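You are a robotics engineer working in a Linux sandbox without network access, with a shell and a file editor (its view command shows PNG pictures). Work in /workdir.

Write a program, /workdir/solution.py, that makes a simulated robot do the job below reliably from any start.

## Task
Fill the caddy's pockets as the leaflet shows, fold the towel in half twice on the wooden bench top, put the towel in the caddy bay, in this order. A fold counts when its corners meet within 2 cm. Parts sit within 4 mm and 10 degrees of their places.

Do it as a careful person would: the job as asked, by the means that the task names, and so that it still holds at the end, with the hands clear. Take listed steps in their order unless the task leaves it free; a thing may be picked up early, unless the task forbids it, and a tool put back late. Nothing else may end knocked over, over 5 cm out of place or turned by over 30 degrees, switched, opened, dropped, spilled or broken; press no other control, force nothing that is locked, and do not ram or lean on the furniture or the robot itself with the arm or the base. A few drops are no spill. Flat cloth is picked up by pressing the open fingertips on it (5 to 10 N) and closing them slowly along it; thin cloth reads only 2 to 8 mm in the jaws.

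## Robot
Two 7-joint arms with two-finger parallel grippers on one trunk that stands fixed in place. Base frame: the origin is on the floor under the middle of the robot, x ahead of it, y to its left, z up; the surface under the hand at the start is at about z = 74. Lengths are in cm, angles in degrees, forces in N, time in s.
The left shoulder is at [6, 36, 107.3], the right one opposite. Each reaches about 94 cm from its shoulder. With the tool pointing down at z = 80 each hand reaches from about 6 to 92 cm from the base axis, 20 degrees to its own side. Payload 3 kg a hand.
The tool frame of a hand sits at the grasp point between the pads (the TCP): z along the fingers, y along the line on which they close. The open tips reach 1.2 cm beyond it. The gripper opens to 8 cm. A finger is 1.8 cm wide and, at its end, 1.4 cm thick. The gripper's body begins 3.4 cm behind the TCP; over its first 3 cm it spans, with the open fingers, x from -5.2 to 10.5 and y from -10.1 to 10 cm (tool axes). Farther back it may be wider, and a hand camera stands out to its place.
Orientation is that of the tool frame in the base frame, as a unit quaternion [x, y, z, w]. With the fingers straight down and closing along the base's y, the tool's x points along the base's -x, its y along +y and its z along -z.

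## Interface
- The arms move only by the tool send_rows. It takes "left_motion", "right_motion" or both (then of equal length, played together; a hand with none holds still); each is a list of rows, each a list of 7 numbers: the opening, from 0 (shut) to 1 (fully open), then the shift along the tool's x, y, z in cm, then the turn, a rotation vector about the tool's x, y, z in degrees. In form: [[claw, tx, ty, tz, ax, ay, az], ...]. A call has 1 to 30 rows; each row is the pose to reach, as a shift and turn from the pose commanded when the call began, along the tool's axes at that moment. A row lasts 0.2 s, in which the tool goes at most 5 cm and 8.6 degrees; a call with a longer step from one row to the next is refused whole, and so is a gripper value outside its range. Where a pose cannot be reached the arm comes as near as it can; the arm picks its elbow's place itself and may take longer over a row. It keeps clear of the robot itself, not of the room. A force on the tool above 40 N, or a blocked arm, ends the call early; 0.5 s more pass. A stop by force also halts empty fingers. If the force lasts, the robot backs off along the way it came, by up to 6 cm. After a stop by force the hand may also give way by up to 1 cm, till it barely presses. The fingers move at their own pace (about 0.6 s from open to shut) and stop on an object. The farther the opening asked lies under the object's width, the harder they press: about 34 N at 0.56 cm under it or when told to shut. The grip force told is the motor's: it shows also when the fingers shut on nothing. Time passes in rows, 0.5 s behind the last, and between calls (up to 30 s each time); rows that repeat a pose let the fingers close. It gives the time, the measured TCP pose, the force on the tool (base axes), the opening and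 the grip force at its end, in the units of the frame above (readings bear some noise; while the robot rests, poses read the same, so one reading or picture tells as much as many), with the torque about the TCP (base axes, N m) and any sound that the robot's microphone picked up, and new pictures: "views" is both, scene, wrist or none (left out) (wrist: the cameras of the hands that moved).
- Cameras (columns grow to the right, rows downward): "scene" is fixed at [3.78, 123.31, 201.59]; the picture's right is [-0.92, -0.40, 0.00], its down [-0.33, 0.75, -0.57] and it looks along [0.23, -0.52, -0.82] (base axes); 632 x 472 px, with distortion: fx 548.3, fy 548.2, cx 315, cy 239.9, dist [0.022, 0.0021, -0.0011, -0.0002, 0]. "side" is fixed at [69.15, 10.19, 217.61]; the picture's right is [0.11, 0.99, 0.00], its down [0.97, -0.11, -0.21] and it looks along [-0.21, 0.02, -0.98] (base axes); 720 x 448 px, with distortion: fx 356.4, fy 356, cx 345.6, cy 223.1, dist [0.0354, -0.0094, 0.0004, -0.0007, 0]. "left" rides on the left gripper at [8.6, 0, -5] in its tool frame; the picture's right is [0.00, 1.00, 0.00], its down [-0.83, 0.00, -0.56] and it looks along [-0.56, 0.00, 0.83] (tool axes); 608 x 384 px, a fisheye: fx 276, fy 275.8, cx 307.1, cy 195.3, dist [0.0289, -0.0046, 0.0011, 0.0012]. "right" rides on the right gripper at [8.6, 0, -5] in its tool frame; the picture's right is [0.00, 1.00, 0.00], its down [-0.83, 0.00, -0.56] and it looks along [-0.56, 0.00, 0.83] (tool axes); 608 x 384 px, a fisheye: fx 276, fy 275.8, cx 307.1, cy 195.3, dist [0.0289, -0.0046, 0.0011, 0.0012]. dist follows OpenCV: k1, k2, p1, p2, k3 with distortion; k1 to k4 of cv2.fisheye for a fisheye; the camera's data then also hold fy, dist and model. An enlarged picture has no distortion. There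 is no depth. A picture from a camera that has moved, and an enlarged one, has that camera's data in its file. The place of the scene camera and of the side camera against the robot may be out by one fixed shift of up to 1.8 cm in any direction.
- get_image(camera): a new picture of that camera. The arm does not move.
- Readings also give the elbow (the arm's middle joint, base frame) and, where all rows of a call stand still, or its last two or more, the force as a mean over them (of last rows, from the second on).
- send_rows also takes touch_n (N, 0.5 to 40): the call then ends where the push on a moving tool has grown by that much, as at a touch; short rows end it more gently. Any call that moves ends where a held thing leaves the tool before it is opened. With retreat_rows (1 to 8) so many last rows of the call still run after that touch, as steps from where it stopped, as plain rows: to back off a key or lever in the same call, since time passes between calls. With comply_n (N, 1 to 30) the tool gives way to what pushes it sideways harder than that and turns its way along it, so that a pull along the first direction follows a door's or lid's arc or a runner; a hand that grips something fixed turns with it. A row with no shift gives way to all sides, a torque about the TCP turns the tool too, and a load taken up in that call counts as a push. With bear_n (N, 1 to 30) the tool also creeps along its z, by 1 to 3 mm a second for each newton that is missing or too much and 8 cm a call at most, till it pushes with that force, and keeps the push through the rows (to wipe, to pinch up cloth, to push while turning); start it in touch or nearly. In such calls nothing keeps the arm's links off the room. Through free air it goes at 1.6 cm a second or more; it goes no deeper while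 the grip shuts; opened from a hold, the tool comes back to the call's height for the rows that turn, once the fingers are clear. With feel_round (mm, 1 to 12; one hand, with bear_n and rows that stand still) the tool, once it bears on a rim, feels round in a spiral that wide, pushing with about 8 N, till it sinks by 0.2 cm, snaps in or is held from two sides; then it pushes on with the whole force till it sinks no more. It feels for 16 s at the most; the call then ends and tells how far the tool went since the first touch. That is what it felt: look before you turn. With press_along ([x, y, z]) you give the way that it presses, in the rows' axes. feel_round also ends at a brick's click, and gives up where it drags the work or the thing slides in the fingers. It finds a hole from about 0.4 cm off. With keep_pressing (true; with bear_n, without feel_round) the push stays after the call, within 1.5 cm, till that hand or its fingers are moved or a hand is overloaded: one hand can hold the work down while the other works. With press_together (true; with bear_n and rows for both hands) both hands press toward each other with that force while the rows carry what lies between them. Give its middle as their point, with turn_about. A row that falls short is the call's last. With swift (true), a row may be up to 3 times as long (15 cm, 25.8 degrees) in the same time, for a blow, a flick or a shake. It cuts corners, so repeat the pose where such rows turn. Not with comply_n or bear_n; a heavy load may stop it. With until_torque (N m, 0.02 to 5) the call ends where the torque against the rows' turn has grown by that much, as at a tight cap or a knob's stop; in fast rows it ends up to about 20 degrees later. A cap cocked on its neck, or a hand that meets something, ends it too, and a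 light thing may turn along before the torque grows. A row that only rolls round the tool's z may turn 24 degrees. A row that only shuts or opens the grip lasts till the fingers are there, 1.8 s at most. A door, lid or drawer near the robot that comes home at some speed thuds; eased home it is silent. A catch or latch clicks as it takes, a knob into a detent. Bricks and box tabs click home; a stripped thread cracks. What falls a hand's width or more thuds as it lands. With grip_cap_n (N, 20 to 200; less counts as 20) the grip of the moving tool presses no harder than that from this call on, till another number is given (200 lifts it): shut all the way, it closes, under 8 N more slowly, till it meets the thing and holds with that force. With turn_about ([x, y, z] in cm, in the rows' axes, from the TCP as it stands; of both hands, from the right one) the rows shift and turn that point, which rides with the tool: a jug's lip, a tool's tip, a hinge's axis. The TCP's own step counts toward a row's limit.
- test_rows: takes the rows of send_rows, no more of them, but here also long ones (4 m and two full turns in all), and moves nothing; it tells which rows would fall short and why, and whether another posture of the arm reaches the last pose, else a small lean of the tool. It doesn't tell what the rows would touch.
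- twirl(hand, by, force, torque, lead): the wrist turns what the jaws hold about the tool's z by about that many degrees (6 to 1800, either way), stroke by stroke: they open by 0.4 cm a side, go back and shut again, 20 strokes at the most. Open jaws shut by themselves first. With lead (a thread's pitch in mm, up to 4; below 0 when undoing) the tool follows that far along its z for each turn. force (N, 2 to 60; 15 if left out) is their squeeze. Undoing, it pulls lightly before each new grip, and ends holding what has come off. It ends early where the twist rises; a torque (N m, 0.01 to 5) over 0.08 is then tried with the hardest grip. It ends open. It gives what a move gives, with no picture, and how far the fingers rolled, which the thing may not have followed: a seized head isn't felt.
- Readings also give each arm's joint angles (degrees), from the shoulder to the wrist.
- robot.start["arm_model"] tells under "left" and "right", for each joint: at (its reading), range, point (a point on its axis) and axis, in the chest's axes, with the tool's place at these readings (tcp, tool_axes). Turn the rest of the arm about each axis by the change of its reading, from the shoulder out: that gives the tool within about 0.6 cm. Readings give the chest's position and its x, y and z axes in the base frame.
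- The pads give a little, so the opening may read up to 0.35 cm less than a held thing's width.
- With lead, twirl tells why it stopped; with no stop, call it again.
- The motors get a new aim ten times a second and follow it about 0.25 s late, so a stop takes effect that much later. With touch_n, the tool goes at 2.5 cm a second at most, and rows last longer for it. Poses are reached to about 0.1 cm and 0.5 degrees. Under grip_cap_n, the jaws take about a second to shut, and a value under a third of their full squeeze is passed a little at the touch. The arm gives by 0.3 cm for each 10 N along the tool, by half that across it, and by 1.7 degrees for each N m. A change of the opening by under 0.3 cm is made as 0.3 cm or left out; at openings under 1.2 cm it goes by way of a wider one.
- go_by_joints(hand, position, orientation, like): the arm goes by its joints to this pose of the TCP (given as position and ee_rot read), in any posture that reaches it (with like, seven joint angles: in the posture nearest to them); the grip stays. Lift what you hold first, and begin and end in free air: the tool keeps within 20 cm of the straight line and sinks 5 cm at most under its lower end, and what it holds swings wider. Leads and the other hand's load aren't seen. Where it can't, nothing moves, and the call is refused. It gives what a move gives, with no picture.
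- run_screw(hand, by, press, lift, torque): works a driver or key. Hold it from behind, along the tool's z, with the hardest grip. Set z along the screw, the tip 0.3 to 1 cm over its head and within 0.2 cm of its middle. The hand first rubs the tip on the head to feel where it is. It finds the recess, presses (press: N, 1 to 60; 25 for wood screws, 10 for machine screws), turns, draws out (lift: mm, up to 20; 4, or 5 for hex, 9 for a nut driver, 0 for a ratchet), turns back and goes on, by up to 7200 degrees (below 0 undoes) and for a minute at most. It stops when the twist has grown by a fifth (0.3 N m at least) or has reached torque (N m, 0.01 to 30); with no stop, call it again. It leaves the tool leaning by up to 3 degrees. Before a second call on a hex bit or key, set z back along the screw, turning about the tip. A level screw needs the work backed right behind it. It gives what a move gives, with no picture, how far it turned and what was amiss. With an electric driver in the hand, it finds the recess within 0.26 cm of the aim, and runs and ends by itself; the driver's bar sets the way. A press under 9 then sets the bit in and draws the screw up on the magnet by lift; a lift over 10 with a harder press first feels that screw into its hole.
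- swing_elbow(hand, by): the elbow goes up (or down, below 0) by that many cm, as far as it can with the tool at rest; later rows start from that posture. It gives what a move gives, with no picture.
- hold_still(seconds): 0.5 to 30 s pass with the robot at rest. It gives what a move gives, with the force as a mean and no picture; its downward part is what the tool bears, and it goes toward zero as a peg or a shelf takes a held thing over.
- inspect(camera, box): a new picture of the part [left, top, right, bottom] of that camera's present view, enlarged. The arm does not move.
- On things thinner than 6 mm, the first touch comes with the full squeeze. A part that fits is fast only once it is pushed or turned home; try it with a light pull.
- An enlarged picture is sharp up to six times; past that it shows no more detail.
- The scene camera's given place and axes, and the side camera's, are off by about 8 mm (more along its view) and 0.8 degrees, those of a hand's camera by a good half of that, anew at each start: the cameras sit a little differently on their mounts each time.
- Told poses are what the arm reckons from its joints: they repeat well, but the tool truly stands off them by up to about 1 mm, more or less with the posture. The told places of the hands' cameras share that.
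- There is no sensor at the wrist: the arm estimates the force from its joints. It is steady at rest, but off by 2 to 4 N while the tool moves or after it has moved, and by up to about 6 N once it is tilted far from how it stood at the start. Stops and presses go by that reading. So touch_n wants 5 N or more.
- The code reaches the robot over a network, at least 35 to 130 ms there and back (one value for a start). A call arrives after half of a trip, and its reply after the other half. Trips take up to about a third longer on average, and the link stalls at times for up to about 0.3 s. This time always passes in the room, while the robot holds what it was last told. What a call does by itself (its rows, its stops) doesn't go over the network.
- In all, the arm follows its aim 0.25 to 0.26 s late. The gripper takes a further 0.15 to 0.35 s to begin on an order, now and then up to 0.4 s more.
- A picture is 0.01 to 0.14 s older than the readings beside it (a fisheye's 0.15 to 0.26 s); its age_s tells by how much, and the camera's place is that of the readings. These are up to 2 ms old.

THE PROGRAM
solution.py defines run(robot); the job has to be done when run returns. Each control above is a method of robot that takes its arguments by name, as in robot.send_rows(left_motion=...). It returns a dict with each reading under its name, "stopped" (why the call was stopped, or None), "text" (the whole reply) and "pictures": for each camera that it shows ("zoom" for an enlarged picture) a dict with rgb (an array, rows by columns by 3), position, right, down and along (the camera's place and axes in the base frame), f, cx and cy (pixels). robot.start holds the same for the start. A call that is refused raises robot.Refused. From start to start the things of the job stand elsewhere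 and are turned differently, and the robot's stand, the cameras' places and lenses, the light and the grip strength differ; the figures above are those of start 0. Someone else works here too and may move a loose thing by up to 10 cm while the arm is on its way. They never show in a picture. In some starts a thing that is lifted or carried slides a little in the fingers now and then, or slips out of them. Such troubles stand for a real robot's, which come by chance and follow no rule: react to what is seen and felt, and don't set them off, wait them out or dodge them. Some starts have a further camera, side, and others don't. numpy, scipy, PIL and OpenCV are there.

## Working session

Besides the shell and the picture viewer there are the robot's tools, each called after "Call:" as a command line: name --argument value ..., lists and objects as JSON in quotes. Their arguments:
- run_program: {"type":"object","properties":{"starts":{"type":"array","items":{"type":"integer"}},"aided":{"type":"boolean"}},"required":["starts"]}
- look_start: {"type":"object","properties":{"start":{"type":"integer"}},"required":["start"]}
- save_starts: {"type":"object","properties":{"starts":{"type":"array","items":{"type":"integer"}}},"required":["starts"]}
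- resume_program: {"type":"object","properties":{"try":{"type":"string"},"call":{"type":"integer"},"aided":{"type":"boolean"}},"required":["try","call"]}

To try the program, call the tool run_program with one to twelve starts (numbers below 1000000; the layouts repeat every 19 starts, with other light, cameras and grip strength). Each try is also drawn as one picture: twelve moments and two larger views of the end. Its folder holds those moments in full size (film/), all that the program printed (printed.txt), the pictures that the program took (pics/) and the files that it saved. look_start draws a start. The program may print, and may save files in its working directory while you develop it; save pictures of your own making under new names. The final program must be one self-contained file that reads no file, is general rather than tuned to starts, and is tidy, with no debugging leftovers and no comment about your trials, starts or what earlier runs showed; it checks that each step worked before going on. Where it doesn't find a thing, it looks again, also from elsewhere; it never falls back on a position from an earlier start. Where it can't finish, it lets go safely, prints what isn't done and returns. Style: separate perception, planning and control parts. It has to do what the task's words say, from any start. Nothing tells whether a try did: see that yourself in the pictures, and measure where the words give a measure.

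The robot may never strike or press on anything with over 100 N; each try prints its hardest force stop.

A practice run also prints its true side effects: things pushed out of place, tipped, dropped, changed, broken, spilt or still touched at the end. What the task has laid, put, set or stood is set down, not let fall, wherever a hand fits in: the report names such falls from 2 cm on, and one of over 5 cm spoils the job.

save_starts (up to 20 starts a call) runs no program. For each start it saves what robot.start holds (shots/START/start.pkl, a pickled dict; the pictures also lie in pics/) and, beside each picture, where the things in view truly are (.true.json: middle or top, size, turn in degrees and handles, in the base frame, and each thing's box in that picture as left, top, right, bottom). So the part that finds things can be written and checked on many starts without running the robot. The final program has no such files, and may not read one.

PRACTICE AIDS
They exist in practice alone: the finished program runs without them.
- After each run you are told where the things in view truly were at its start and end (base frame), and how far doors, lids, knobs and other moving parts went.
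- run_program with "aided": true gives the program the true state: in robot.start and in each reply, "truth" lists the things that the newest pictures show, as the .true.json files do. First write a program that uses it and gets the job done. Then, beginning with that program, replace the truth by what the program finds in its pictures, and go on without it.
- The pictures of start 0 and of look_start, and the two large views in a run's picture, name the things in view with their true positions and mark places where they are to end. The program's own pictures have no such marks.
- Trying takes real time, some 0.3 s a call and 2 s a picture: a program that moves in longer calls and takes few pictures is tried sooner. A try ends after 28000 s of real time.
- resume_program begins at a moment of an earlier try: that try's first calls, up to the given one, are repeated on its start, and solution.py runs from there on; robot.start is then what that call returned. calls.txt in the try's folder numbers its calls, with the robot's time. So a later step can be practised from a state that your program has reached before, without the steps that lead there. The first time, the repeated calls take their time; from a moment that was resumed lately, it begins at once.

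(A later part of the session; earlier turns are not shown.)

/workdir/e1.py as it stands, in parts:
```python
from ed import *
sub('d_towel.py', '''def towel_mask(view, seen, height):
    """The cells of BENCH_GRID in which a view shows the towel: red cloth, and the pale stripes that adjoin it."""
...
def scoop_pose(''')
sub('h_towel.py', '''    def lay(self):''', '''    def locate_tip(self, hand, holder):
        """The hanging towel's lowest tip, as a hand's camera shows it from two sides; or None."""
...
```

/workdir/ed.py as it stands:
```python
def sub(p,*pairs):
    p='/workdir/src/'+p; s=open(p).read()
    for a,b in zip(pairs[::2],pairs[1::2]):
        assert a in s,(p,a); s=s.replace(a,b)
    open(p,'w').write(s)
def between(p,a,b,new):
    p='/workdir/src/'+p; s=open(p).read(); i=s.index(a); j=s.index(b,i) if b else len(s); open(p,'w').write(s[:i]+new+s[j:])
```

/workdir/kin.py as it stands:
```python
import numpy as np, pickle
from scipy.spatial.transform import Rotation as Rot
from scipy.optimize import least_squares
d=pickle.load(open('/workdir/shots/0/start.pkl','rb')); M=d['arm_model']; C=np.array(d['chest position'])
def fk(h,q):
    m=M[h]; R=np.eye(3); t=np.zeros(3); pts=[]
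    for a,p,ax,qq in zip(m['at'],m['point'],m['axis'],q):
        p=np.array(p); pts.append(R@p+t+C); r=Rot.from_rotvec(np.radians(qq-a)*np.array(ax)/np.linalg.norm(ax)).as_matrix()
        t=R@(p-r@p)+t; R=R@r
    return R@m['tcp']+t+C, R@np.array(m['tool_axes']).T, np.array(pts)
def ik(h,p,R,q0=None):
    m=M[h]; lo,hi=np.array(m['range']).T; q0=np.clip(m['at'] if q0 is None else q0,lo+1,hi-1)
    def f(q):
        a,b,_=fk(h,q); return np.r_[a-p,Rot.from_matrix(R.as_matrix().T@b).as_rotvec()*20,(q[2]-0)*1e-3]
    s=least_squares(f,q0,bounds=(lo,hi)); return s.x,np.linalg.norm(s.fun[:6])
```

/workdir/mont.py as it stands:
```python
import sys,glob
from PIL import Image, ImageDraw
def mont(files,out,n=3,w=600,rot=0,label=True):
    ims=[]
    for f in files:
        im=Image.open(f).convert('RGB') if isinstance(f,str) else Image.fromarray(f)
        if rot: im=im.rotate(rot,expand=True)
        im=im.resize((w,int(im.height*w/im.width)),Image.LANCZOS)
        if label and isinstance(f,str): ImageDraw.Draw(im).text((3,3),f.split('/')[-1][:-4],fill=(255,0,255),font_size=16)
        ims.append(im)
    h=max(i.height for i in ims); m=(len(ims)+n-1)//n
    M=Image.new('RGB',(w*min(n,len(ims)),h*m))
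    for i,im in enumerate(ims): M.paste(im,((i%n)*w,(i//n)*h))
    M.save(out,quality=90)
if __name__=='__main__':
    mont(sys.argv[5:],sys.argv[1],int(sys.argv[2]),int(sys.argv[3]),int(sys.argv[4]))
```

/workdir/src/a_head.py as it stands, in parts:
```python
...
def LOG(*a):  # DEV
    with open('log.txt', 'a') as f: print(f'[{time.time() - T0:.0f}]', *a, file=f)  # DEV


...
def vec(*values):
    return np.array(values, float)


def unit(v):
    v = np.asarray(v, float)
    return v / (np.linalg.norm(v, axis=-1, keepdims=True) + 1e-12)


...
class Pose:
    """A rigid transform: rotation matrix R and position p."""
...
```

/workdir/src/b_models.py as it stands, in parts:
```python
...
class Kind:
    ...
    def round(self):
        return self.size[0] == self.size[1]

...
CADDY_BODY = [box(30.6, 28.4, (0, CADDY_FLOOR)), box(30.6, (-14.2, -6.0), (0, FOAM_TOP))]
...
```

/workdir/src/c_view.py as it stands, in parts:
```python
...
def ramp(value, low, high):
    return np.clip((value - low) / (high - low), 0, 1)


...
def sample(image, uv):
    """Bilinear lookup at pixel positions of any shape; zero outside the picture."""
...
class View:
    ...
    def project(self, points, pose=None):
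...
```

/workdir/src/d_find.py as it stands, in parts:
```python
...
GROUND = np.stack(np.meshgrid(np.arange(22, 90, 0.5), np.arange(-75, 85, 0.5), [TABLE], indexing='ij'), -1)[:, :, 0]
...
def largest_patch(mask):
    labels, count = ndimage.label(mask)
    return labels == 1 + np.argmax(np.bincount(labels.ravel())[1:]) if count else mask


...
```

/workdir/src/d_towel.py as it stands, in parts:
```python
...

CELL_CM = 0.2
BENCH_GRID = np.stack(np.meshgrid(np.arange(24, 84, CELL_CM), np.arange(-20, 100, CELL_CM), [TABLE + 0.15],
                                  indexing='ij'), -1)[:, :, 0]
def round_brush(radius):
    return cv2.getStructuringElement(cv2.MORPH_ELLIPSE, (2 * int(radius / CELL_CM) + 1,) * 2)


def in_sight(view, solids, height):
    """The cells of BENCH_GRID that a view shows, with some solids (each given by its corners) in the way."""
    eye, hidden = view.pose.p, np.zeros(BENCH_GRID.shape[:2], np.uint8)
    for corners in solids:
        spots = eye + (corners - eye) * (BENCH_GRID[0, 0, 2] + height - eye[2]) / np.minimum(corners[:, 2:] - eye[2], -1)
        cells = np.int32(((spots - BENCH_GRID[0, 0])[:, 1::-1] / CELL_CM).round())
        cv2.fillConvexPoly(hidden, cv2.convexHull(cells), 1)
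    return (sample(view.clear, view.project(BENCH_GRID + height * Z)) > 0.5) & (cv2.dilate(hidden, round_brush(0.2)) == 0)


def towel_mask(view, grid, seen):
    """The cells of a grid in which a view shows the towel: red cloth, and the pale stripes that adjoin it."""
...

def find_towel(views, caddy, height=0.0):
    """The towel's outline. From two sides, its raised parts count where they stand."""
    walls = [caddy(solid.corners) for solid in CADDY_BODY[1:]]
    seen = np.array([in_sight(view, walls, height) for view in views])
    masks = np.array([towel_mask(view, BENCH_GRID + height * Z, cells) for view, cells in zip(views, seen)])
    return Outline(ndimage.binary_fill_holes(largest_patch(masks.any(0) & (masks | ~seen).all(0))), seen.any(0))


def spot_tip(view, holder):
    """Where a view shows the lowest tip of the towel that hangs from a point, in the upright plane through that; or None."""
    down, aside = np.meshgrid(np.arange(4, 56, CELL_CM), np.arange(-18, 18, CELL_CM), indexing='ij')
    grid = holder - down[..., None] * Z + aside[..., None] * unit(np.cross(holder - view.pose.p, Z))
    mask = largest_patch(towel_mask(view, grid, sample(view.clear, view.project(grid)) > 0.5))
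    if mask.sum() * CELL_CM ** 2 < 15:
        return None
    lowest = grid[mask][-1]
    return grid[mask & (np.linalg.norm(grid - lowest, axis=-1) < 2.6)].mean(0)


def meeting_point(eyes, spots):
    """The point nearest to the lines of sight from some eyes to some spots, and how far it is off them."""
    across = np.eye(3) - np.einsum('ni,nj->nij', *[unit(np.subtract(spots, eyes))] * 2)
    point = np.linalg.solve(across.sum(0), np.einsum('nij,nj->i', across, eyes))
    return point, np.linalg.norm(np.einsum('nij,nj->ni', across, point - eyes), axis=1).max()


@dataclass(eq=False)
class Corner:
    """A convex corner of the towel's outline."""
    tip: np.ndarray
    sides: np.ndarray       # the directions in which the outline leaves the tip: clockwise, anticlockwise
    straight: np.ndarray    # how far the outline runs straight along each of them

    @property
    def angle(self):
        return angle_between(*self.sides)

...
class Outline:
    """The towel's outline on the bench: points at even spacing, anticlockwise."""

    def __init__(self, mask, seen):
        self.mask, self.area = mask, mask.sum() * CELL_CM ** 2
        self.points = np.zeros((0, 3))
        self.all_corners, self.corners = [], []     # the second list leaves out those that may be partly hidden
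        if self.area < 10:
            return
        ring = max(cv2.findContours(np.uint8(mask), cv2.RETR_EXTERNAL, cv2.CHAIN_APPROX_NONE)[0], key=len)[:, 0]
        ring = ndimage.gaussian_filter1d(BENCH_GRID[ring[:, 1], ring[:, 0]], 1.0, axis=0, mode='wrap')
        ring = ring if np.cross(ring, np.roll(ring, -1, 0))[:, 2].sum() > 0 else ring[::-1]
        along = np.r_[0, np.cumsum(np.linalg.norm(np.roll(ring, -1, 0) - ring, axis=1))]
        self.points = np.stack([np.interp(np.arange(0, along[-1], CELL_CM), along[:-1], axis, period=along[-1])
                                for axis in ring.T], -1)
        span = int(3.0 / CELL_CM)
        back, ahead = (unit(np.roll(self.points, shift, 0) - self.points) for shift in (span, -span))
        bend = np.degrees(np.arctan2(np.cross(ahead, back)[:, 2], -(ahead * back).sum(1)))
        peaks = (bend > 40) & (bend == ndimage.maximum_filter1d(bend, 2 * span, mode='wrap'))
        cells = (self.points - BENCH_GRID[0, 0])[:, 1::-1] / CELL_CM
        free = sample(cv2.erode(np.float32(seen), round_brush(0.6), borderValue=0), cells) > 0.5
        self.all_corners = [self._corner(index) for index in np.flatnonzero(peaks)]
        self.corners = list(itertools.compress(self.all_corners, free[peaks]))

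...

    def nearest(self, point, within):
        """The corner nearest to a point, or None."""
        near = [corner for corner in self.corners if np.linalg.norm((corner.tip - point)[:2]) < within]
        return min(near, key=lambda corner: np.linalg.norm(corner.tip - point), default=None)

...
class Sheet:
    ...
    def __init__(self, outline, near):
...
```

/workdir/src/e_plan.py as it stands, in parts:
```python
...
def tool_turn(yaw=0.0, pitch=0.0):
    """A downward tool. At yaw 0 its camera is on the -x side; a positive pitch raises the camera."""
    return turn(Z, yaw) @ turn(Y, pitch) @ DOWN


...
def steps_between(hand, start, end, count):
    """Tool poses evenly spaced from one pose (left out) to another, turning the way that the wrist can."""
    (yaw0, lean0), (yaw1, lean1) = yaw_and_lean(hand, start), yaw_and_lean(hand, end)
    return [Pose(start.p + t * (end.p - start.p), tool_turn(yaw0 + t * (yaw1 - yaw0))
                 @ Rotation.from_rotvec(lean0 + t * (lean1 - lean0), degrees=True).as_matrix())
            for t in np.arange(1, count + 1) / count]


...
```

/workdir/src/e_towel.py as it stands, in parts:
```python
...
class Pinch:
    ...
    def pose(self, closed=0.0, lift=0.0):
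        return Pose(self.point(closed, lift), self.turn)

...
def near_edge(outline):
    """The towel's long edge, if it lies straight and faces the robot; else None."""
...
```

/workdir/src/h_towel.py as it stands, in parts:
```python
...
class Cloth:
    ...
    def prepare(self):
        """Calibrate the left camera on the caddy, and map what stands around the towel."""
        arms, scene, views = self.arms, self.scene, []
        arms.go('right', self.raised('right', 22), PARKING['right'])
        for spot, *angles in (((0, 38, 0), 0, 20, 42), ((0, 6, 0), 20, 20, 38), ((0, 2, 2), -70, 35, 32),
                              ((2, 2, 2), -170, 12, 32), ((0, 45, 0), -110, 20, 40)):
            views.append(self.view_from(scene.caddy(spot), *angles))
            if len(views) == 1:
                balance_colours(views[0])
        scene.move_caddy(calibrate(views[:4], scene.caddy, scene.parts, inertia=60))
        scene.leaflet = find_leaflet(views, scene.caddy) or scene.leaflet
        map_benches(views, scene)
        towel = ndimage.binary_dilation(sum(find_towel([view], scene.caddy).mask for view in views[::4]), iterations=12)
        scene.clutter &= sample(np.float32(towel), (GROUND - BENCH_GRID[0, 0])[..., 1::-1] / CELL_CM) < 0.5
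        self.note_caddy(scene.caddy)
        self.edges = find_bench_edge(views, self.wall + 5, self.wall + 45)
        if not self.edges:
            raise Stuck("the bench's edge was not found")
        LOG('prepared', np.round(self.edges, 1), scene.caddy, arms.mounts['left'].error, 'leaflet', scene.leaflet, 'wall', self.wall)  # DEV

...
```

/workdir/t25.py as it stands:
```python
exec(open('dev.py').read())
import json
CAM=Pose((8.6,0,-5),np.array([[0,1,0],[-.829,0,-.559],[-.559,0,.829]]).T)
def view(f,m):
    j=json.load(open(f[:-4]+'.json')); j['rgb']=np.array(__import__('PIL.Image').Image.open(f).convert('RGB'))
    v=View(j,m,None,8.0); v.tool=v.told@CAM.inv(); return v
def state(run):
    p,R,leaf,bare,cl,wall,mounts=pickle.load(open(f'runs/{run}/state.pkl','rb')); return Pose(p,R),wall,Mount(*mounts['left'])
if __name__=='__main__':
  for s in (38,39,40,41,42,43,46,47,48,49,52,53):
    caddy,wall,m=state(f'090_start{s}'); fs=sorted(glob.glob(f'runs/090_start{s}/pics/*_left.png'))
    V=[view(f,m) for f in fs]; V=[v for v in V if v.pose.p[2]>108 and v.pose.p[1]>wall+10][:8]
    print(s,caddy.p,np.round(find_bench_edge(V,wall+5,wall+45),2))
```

View /workdir/v/m.png

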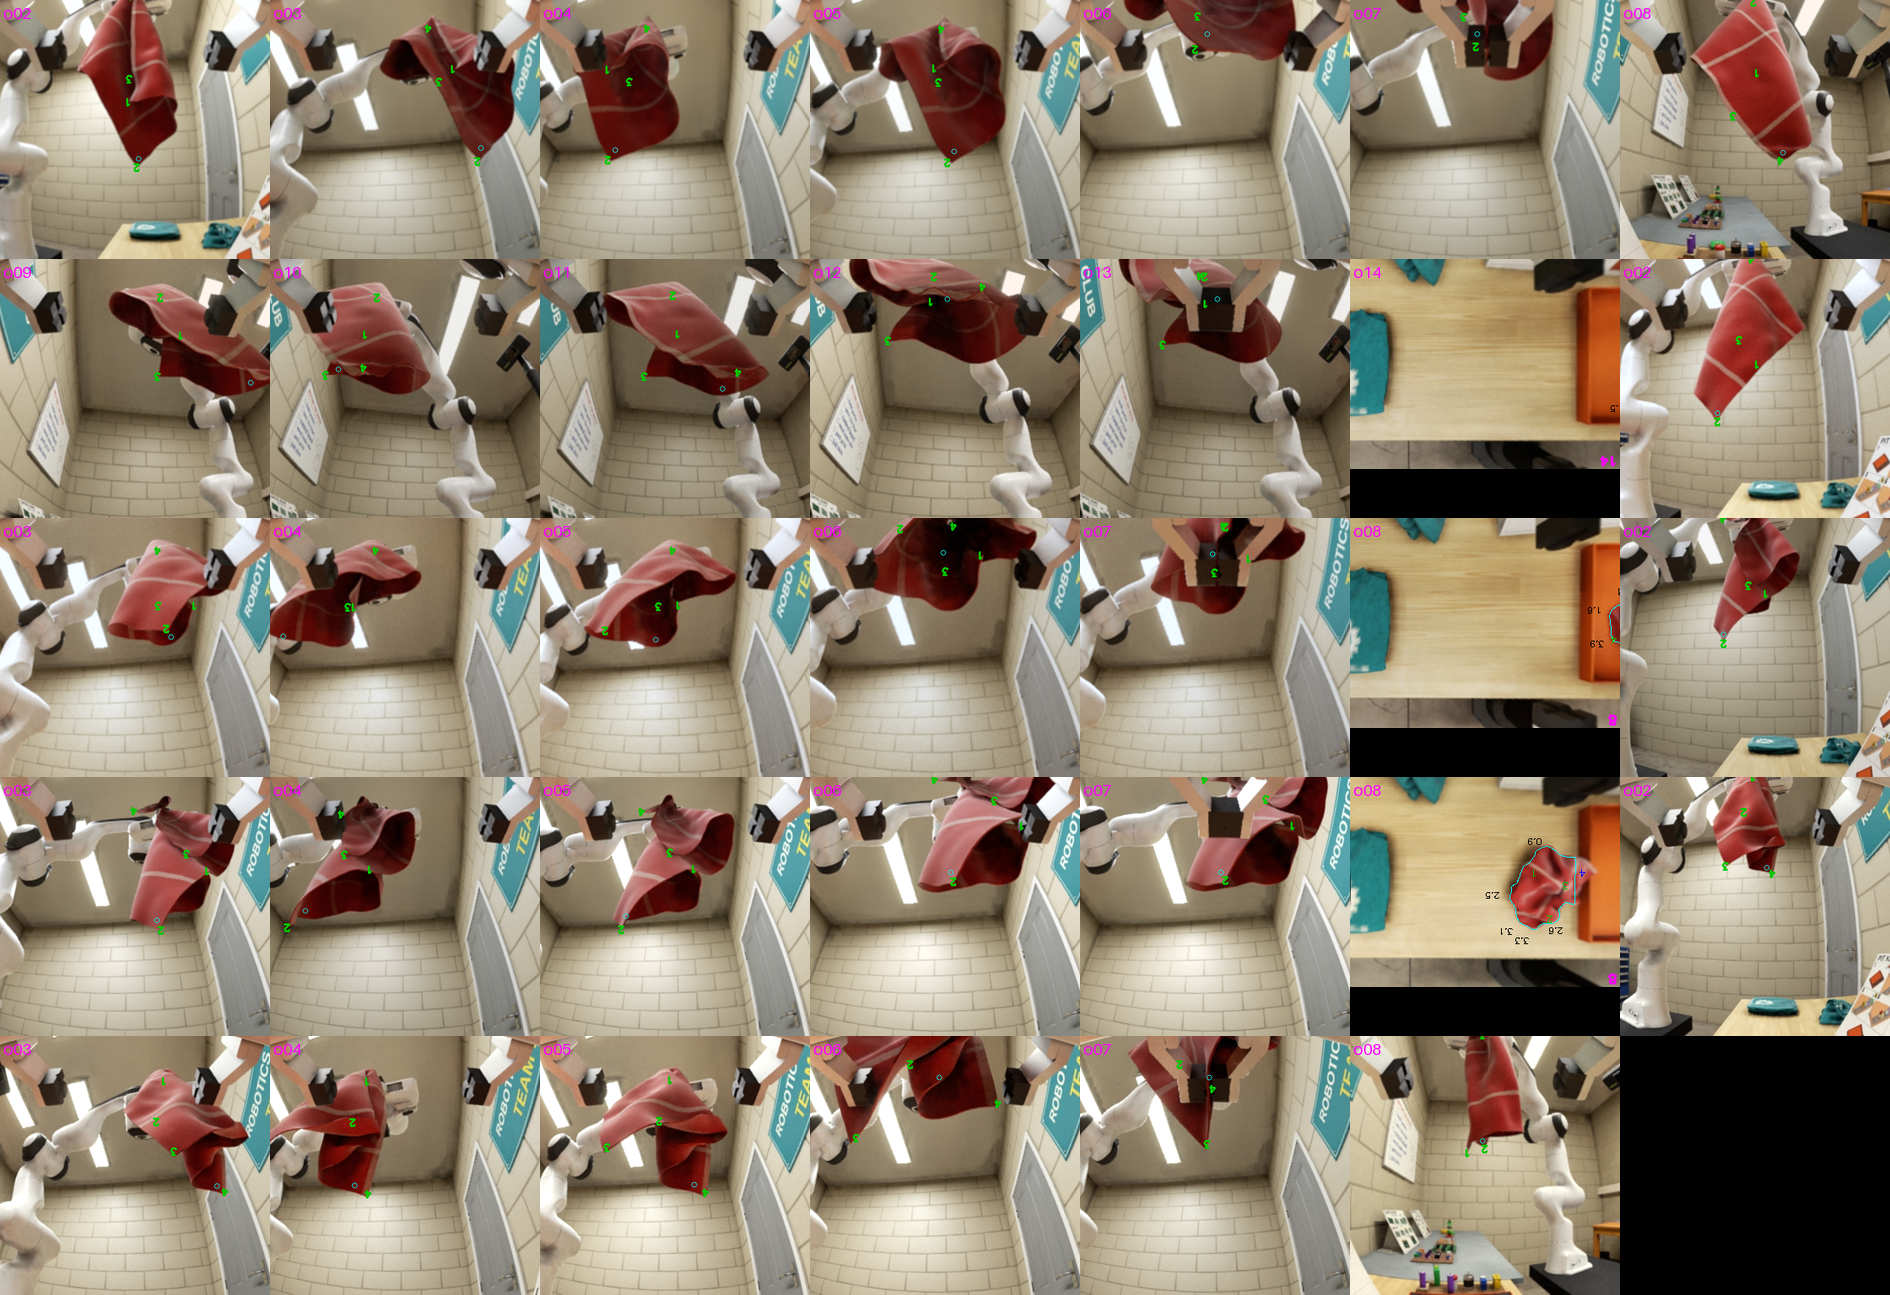

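```bash
cd /workdir; cat > t28.py <<'E'
exec(open('t25.py').read().split("if __name__")[0])
import sys
def surveys(run,s):
    caddy,wall,m=state(f'{run}_start{s}'); fs=sorted(glob.glob(f'runs/{run}_start{s}/pics/*_left.png'))
    V=[view(f,m) for f in fs][9:]; i=0
    isa=lambda a: a.pose.p[2]>112 and abs(a.pose.R[0,2]-.31)<.05
    isb=lambda b: b.pose.p[2]>112 and abs(b.pose.R[1,2]+.31)<.05
    while i<len(V):
        if i+1<len(V) and isa(V[i]) and isb(V[i+1]): yield V[i:i+2],caddy,wall; i+=2
        else:
            if isb(V[i]): yield V[i:i+1],caddy,wall
            i+=1
if __name__=='__main__':
  for s in (65,71,63):
    for V,caddy,wall in surveys('094',s):
        o=find_towel(V,caddy); e=near_edge(o)
        if e and e.is_flat and len(V)==2:
            u=-e.along; n=np.cross(e.along,Z)
            for v in V:
                P=e.left.tip+np.arange(0,40,.2)[:,None,None]*u+np.arange(2,9,.5)[:,None]*n
                c=sample(v.rgb,v.project(P)); q=(c[...,1]/c[...,0]).mean(1)
                pk=[i for i in range(3,195) if q[i]==q[max(i-6,0):i+7].max() and q[i]>.45]
                P=e.left.tip+np.arange(0,28,.2)[:,None,None]*n+np.arange(8,16,.5)[:,None]*u
                c=sample(v.rgb,v.project(P)); q2=(c[...,1]/c[...,0]).mean(1)
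                pk2=[i for i in range(3,125) if q2[i]==q2[max(i-6,0):i+7].max() and q2[i]>.45]
                print(s,round(e.shortfall,1),np.array(pk)*.2,q[pk],np.median(q).round(2),np.array(pk2)*.2, q[pk[0]-5:pk[0]+6])
E
python t28.py
cat > t27.py <<'E'
exec(open('dev.py').read())
import kin
def chain(h, poses, q=None):
    out=[]
    for name,P in poses:
        if q is None: q,e=kin.ik(h,P.p,Rotation.from_matrix(P.R)); last=P
        else:
            for S in steps_between(h,last,P,6): q,e=kin.ik(h,S.p,Rotation.from_matrix(S.R),q)
            last=P
        out.append(f'{name} {e:.0f} {q.round().astype(int)[[0,3,4,5,6]]}')
    print(*out)
for h,s in (('right',-1),('left',1)):
  for x0,y0 in ((41,26),(52,26),(41,3)):
    for yaw,pitch in ((97,-100),(110,-100),(110,-110),(120,-100)):
        print(h,x0,y0,yaw,pitch,end=': ')
        Yw=-s*yaw; R=tool_turn(Yw,pitch); p=vec(x0,y0,102)
        chain(h,[('park',Pose((40,s*40,106),tool_turn(-s*90))),('look',Pose(p-22*R[:,2]*(1,1,0)+2*Z,tool_turn(Yw,-62))),('below',Pose(p-5*Z,R)),('take',Pose(p,R))][:])
E
python t27.py | sed 's/park[^]]*]//'
```

```text
71 0.0 [ 5.6 19.4 33. ] [0.77 0.79 0.75] 0.3 [12.8 17.  24.4] [0.31 0.33 0.45 0.64 0.77 0.77 0.66 0.48 0.35 0.31 0.31]
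71 0.0 [ 5.4 19.2 33. ] [0.79 0.77 0.7 ] 0.31 [12.8 17.  23. ] [0.3  0.3  0.33 0.47 0.69 0.79 0.78 0.63 0.42 0.31 0.3 ]
71 1.1 [ 5.2 18.8 32.2 38.8] [0.78 0.79 0.74 0.58] 0.3 [13.2 17.4 23.6] [0.3  0.32 0.41 0.6  0.75 0.78 0.69 0.5  0.35 0.31 0.31]
71 1.1 [ 5.  18.6 32.2 38.8] [0.79 0.77 0.7  0.57] 0.31 [13.4 17.6 23.8] [0.3  0.31 0.35 0.5  0.69 0.79 0.75 0.6  0.41 0.32 0.3 ]
71 0.8 [ 5.2 18.8 32.4 38.8] [0.77 0.79 0.74 0.59] 0.31 [13.2 17.4 23.6] [0.31 0.31 0.35 0.49 0.67 0.77 0.75 0.62 0.43 0.33 0.32]
71 0.8 [ 5.4 19.  32.6] [0.79 0.77 0.7 ] 0.32 [13.4 17.6 23.8] [0.31 0.33 0.43 0.63 0.78 0.79 0.67 0.47 0.34 0.31 0.3 ]
71 -0.2 [ 5.4 19.2 33. ] [0.77 0.78 0.75] 0.3 [12.6] [0.31 0.32 0.35 0.48 0.66 0.77 0.75 0.63 0.46 0.34 0.32]
71 -0.2 [ 5.6 19.4 33. ] [0.78 0.74 0.7 ] 0.29 [12.6] [0.29 0.3  0.4  0.6  0.75 0.78 0.69 0.49 0.32 0.29 0.29]
63 -0.3 [ 5.6 19.4 33.2] [0.77 0.78 0.76] 0.3 [13.  20.4] [0.29 0.31 0.38 0.55 0.71 0.77 0.72 0.58 0.4  0.32 0.3 ]
63 -0.3 [ 5.6 19.4 33.2] [0.79 0.77 0.7 ] 0.32 [13.  20.2] [0.29 0.3  0.37 0.57 0.73 0.79 0.72 0.55 0.37 0.3  0.29]
right 41 26 97 -100:  look 0 [  36  136   87   50 -126] below 0 [  50  113  132   77 -156] take 0 [  50  114  131   74 -152]
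right 41 26 110 -100:  look 0 [  31  122   74   65 -125] below 0 [  46  106  117   83 -148] take 0 [  47  108  117   81 -145]
right 41 26 110 -110:  look 0 [  32  121   75   64 -124] below 0 [  46  104  122   94 -151] take 0 [  46  107  122   91 -148]
right 41 26 120 -100:  look 0 [  28  107   66   75 -124] below 0 [  45   99  108   89 -143] take 0 [  45  101  108   88 -139]
right 52 26 97 -100:  look 0 [  29  118   80   56 -122] below 0 [  42   95  124   76 -147] take 0 [  43   97  123   74 -143]
right 52 26 110 -100:  look 0 [  25  100   69   71 -120] below 0 [  40   86  111   84 -138] take 0 [  40   88  111   82 -135]
right 52 26 110 -110:  look 0 [  26  100   69   70 -119] below 0 [  39   84  117   92 -141] take 0 [  40   87  118   91 -138]
right 52 26 120 -100:  look 0 [  23   81   62   83 -117] below 0 [  38   76  103   91 -132] take 0 [  38   78  103   90 -129]
right 41 3 97 -100:  look 0 [   2  149   66   74 -132] below 0 [  26  142  111   93 -161] take 0 [  26  144  112   91 -155]
right 41 3 110 -100:  look 0 [   3  133   58   83 -135] below 0 [  24  134   98   98 -156] take 0 [  24  136   98   97 -151]
right 41 3 110 -110:  look 0 [   4  134   59   82 -134] below 0 [  23  131  100  108 -159] take 0 [  23  134  102  107 -154]
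right 41 3 120 -100:  look 0 [   5  120   53   90 -136] below 0 [  23  127   88  102 -153] take 0 [  23  129   89  102 -148]
left 41 26 97 -100:  look 0 [ -38  129   40  100 -147] below 0 [ -19  145   68  108 -162] take 0 [ -19  147   70  110 -156]
left 41 26 110 -100:  look 0 [ -31  115   35  106 -148] below 0 [ -16  137   59  113 -160] take 0 [ -17  139   61  116 -155]
left 41 26 110 -110:  look 0 [ -30  117   36  105 -148] below 0 [ -16  134   61  120 -163] take 0 [ -17  137   63  123 -158]
left 41 26 120 -100:  look 0 [ -26  104   32  111 -150] below 0 [ -14  130   53  117 -160] take 0 [ -14  132   55  120 -155]
left 52 26 97 -100:  look 0 [ -31  110   45  100 -140] below 0 [ -15  126   75  109 -154] take 0 [ -15  128   76  110 -149]
left 52 26 110 -100:  look 0 [ -26   92   40  109 -141] below 0 [ -13  116   65  115 -151] take 0 [ -14  118   67  117 -147]
left 52 26 110 -110:  look 0 [ -26   94   40  108 -141] below 0 [ -14  114   69  123 -152] take 0 [ -14  117   71  125 -148]
left 52 26 120 -100:  look 0 [ -22   75   37  117 -141] below 0 [ -12  109   59  121 -150] take 0 [ -12  110   61  123 -146]
left 41 3 97 -100:  look 0 [  -8  148   60   80 -135] below 0 [  17  146  103   96 -162] take 0 [  18  148  104   95 -155]
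left 41 3 110 -100:  look 0 [  -5  132   53   88 -138] below 0 [  16  137   90  101 -158] take 0 [  16  140   91  101 -152]
left 41 3 110 -110:  look 0 [  -4  133   54   87 -137] below 0 [  15  135   92  110 -161] take 0 [  16  138   94  110 -155]
left 41 3 120 -100:  look 0 [  -2  119   49   94 -139] below 0 [  16  130   82  105 -155] take 0 [  16  133   83  106 -150]
```

```bash
cd /workdir; cat > e2.py <<'E'
from ed import *
between('d_towel.py', 'def find_towel(', 'def meeting_point(', '''def find_towel(views, caddy, height=0.0):
    """The towel's outline. From two sides, its raised parts count where they stand."""
    walls, grid = [caddy(solid.corners) for solid in CADDY_BODY[1:]], BENCH_GRID + height * Z
    seen = np.array([in_sight(view, walls, height) for view in views])
    masks = np.array([towel_mask(view, grid, cells) for view, cells in zip(views, seen)])
    mask = ndimage.binary_fill_holes(largest_patch(masks.any(0) & (masks | ~seen).all(0)))
    colours = np.array([sample(view.rgb, view.project(grid)) + 1 for view in views])
    pale = (ramp(colours[..., 1] / colours[..., 0], 0.42, 0.6) * masks).max(0)
    return Outline(mask, seen.any(0), pale * cv2.erode(np.uint8(mask), round_brush(0.4)))


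def spot_tips(view, holder):
    """Where a view shows the lowest tips of the towel that hangs from a point, in the upright plane through that point."""
    aside = unit(np.cross(holder - view.pose.p, Z))
    upright = Pose(holder, np.array([-Z, aside, np.cross(aside, Z)]).T) @ Pose(-BENCH_GRID[0, BENCH_GRID.shape[1] // 2])
    grid = upright(BENCH_GRID)
    seen = (sample(view.clear, view.project(grid)) > 0.5) & (abs((grid - holder) @ aside) < 20)
    outline = Outline(largest_patch(towel_mask(view, grid, seen)), seen)
    tips = [corner.tip for corner in outline.corners if corner.tip[0] > outline.points[:, 0].max() - 3]
    cloth = BENCH_GRID[outline.mask]
    return [upright(cloth[np.linalg.norm(cloth - tip, axis=1) < 3.4].mean(0)) for tip in tips]


''')
between('d_towel.py', 'def meeting_point(', '@dataclass(eq=False)\nclass Corner', '''def meeting_point(eyes, spots):
    """How far the lines of sight from some eyes to some spots miss a common point, and that point."""
    across = np.eye(3) - np.einsum('ni,nj->nij', *[unit(np.subtract(spots, eyes))] * 2)
    point = np.linalg.solve(across.sum(0), np.einsum('nij,nj->i', across, eyes))
    return np.linalg.norm(np.einsum('nij,nj->ni', across, point - eyes), axis=1).max(), point


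def find_tip(views, holder):
    """A point just inside the hanging towel's lowest tip, on which some level views agree; or None."""
    eyes = np.array([view.pose.p for view in views])
    matches = [meeting_point(eyes, spots) for spots in itertools.product(*[spot_tips(view, holder) for view in views])]
    LOG('tips', [(round(float(m), 2), p) for m, p in matches])  # DEV
    points = [point for miss, point in matches if miss < 0.6 and np.linalg.norm((point - holder)[:2]) < 13]
    return min(points, key=lambda point: point[2], default=None)


''')
sub('d_towel.py', '''    def __init__(self, mask, seen):
        self.mask, self.area = mask, mask.sum() * CELL_CM ** 2''', '''    def __init__(self, mask, seen, pale=None):
        self.mask, self.pale, self.area = mask, pale, mask.sum() * CELL_CM ** 2''',
'''        cells = (self.points - BENCH_GRID[0, 0])[:, 1::-1] / CELL_CM
        free = sample(cv2.erode(np.float32(seen), round_brush(0.6), borderValue=0), cells) > 0.5''',
'''        free = sample(cv2.erode(np.float32(seen), round_brush(0.6), borderValue=0), cells_at(self.points)) > 0.5''',
'''def in_sight(''', '''def cells_at(points):
    """The column and row of BENCH_GRID under each point."""
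    return (points - BENCH_GRID[0, 0])[..., 1::-1] / CELL_CM


def in_sight(''',
'''        cells = np.int32(((spots - BENCH_GRID[0, 0])[:, 1::-1] / CELL_CM).round())
        cv2.fillConvexPoly(hidden, cv2.convexHull(cells), 1)''', '''        cv2.fillConvexPoly(hidden, cv2.convexHull(np.int32(cells_at(spots).round())), 1)''',
'''    def nearest(self, point, within):''', '''    def long_side(self, corner):
        """The direction of a corner's side, if the stripes show it as a long edge that nothing lies on; else None."""
        stripe, shift, skew, depth = np.meshgrid(CROSS_STRIPES, np.arange(-2.4, 1.5, 0.2), np.linspace(-0.2, 0.2, 5),
                                                 np.arange(1.5, 6, 0.5), indexing='ij')
        for way, turning in zip(corner.sides, (-Z, Z)):
            points = corner.tip + np.multiply.outer(stripe + shift + skew * (depth - 3.5), way) + np.multiply.outer(depth, np.cross(turning, way))
            corner.dev = getattr(corner, 'dev', []) + [sample(np.float32(self.pale), cells_at(points).reshape(-1, 9, 2)).reshape(depth.shape).mean(-1).max((1, 2))]  # DEV
            if sample(np.float32(self.pale), cells_at(points).reshape(-1, 9, 2)).reshape(depth.shape).mean(-1).max((1, 2)).min() > 0.7:
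                return way
        return None

    def nearest(self, point, within):''',
'CELL_CM = 0.2\n', 'CROSS_STRIPES = (5.7, 19.5)     # from a corner to where the first two stripes meet the long edge\nCELL_CM = 0.2\n')
sub('h_towel.py', '(GROUND - BENCH_GRID[0, 0])[..., 1::-1] / CELL_CM', 'cells_at(GROUND)')
E
python e2.py; sed -n 53,61p src/c_view.py; cat > t29.py <<'E'
exec(open('t28.py').read().split("if __name__=='__main__':\n  for")[0])
ims=[]
for s in sys.argv[2:]:
    for V,caddy,wall in surveys(sys.argv[1],s):
        o=find_towel(V,caddy)
        if o.area<380: continue
        im=np.clip(sample(V[0].rgb,V[0].project(BENCH_GRID)),0,255).astype(np.uint8).copy()
        px=lambda p: tuple(int(v) for v in cells_at(p).round())
        for c in o.all_corners:
            if c.doubt>2.3: continue
            w=o.long_side(c)
            cv2.putText(im,f'{max(d.min() for d in c.dev):.1f}',px(c.tip+2*c.outward),0,.45,(0,0,0),1)
            if w is not None: cv2.line(im,px(c.tip),px(c.tip+38.5*w),(0,255,255),1)
        y0=int((wall+12)/CELL_CM); ims.append(im[10:230,y0:y0+290])
print(len(ims)); mont(ims[:80],'v/m.png',10,195)
E
python t29.py 094 57 58 65 74 64 75 69 70 73
```

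```text
def sample(image, uv):
    """Bilinear lookup at pixel positions of any shape; zero outside the picture."""
    flat = np.asarray(uv, np.float32).reshape(-1, 2)
    spare = -len(flat) % 1024
    grid = np.vstack([flat, np.zeros((spare + 1024, 2), np.float32)]).reshape(-1, 1024, 2)
    values = cv2.remap(image, grid, None, cv2.INTER_LINEAR)
    return values.reshape(-1, *image.shape[2:])[:len(flat)].reshape(*np.shape(uv)[:-1], *image.shape[2:])


78
```

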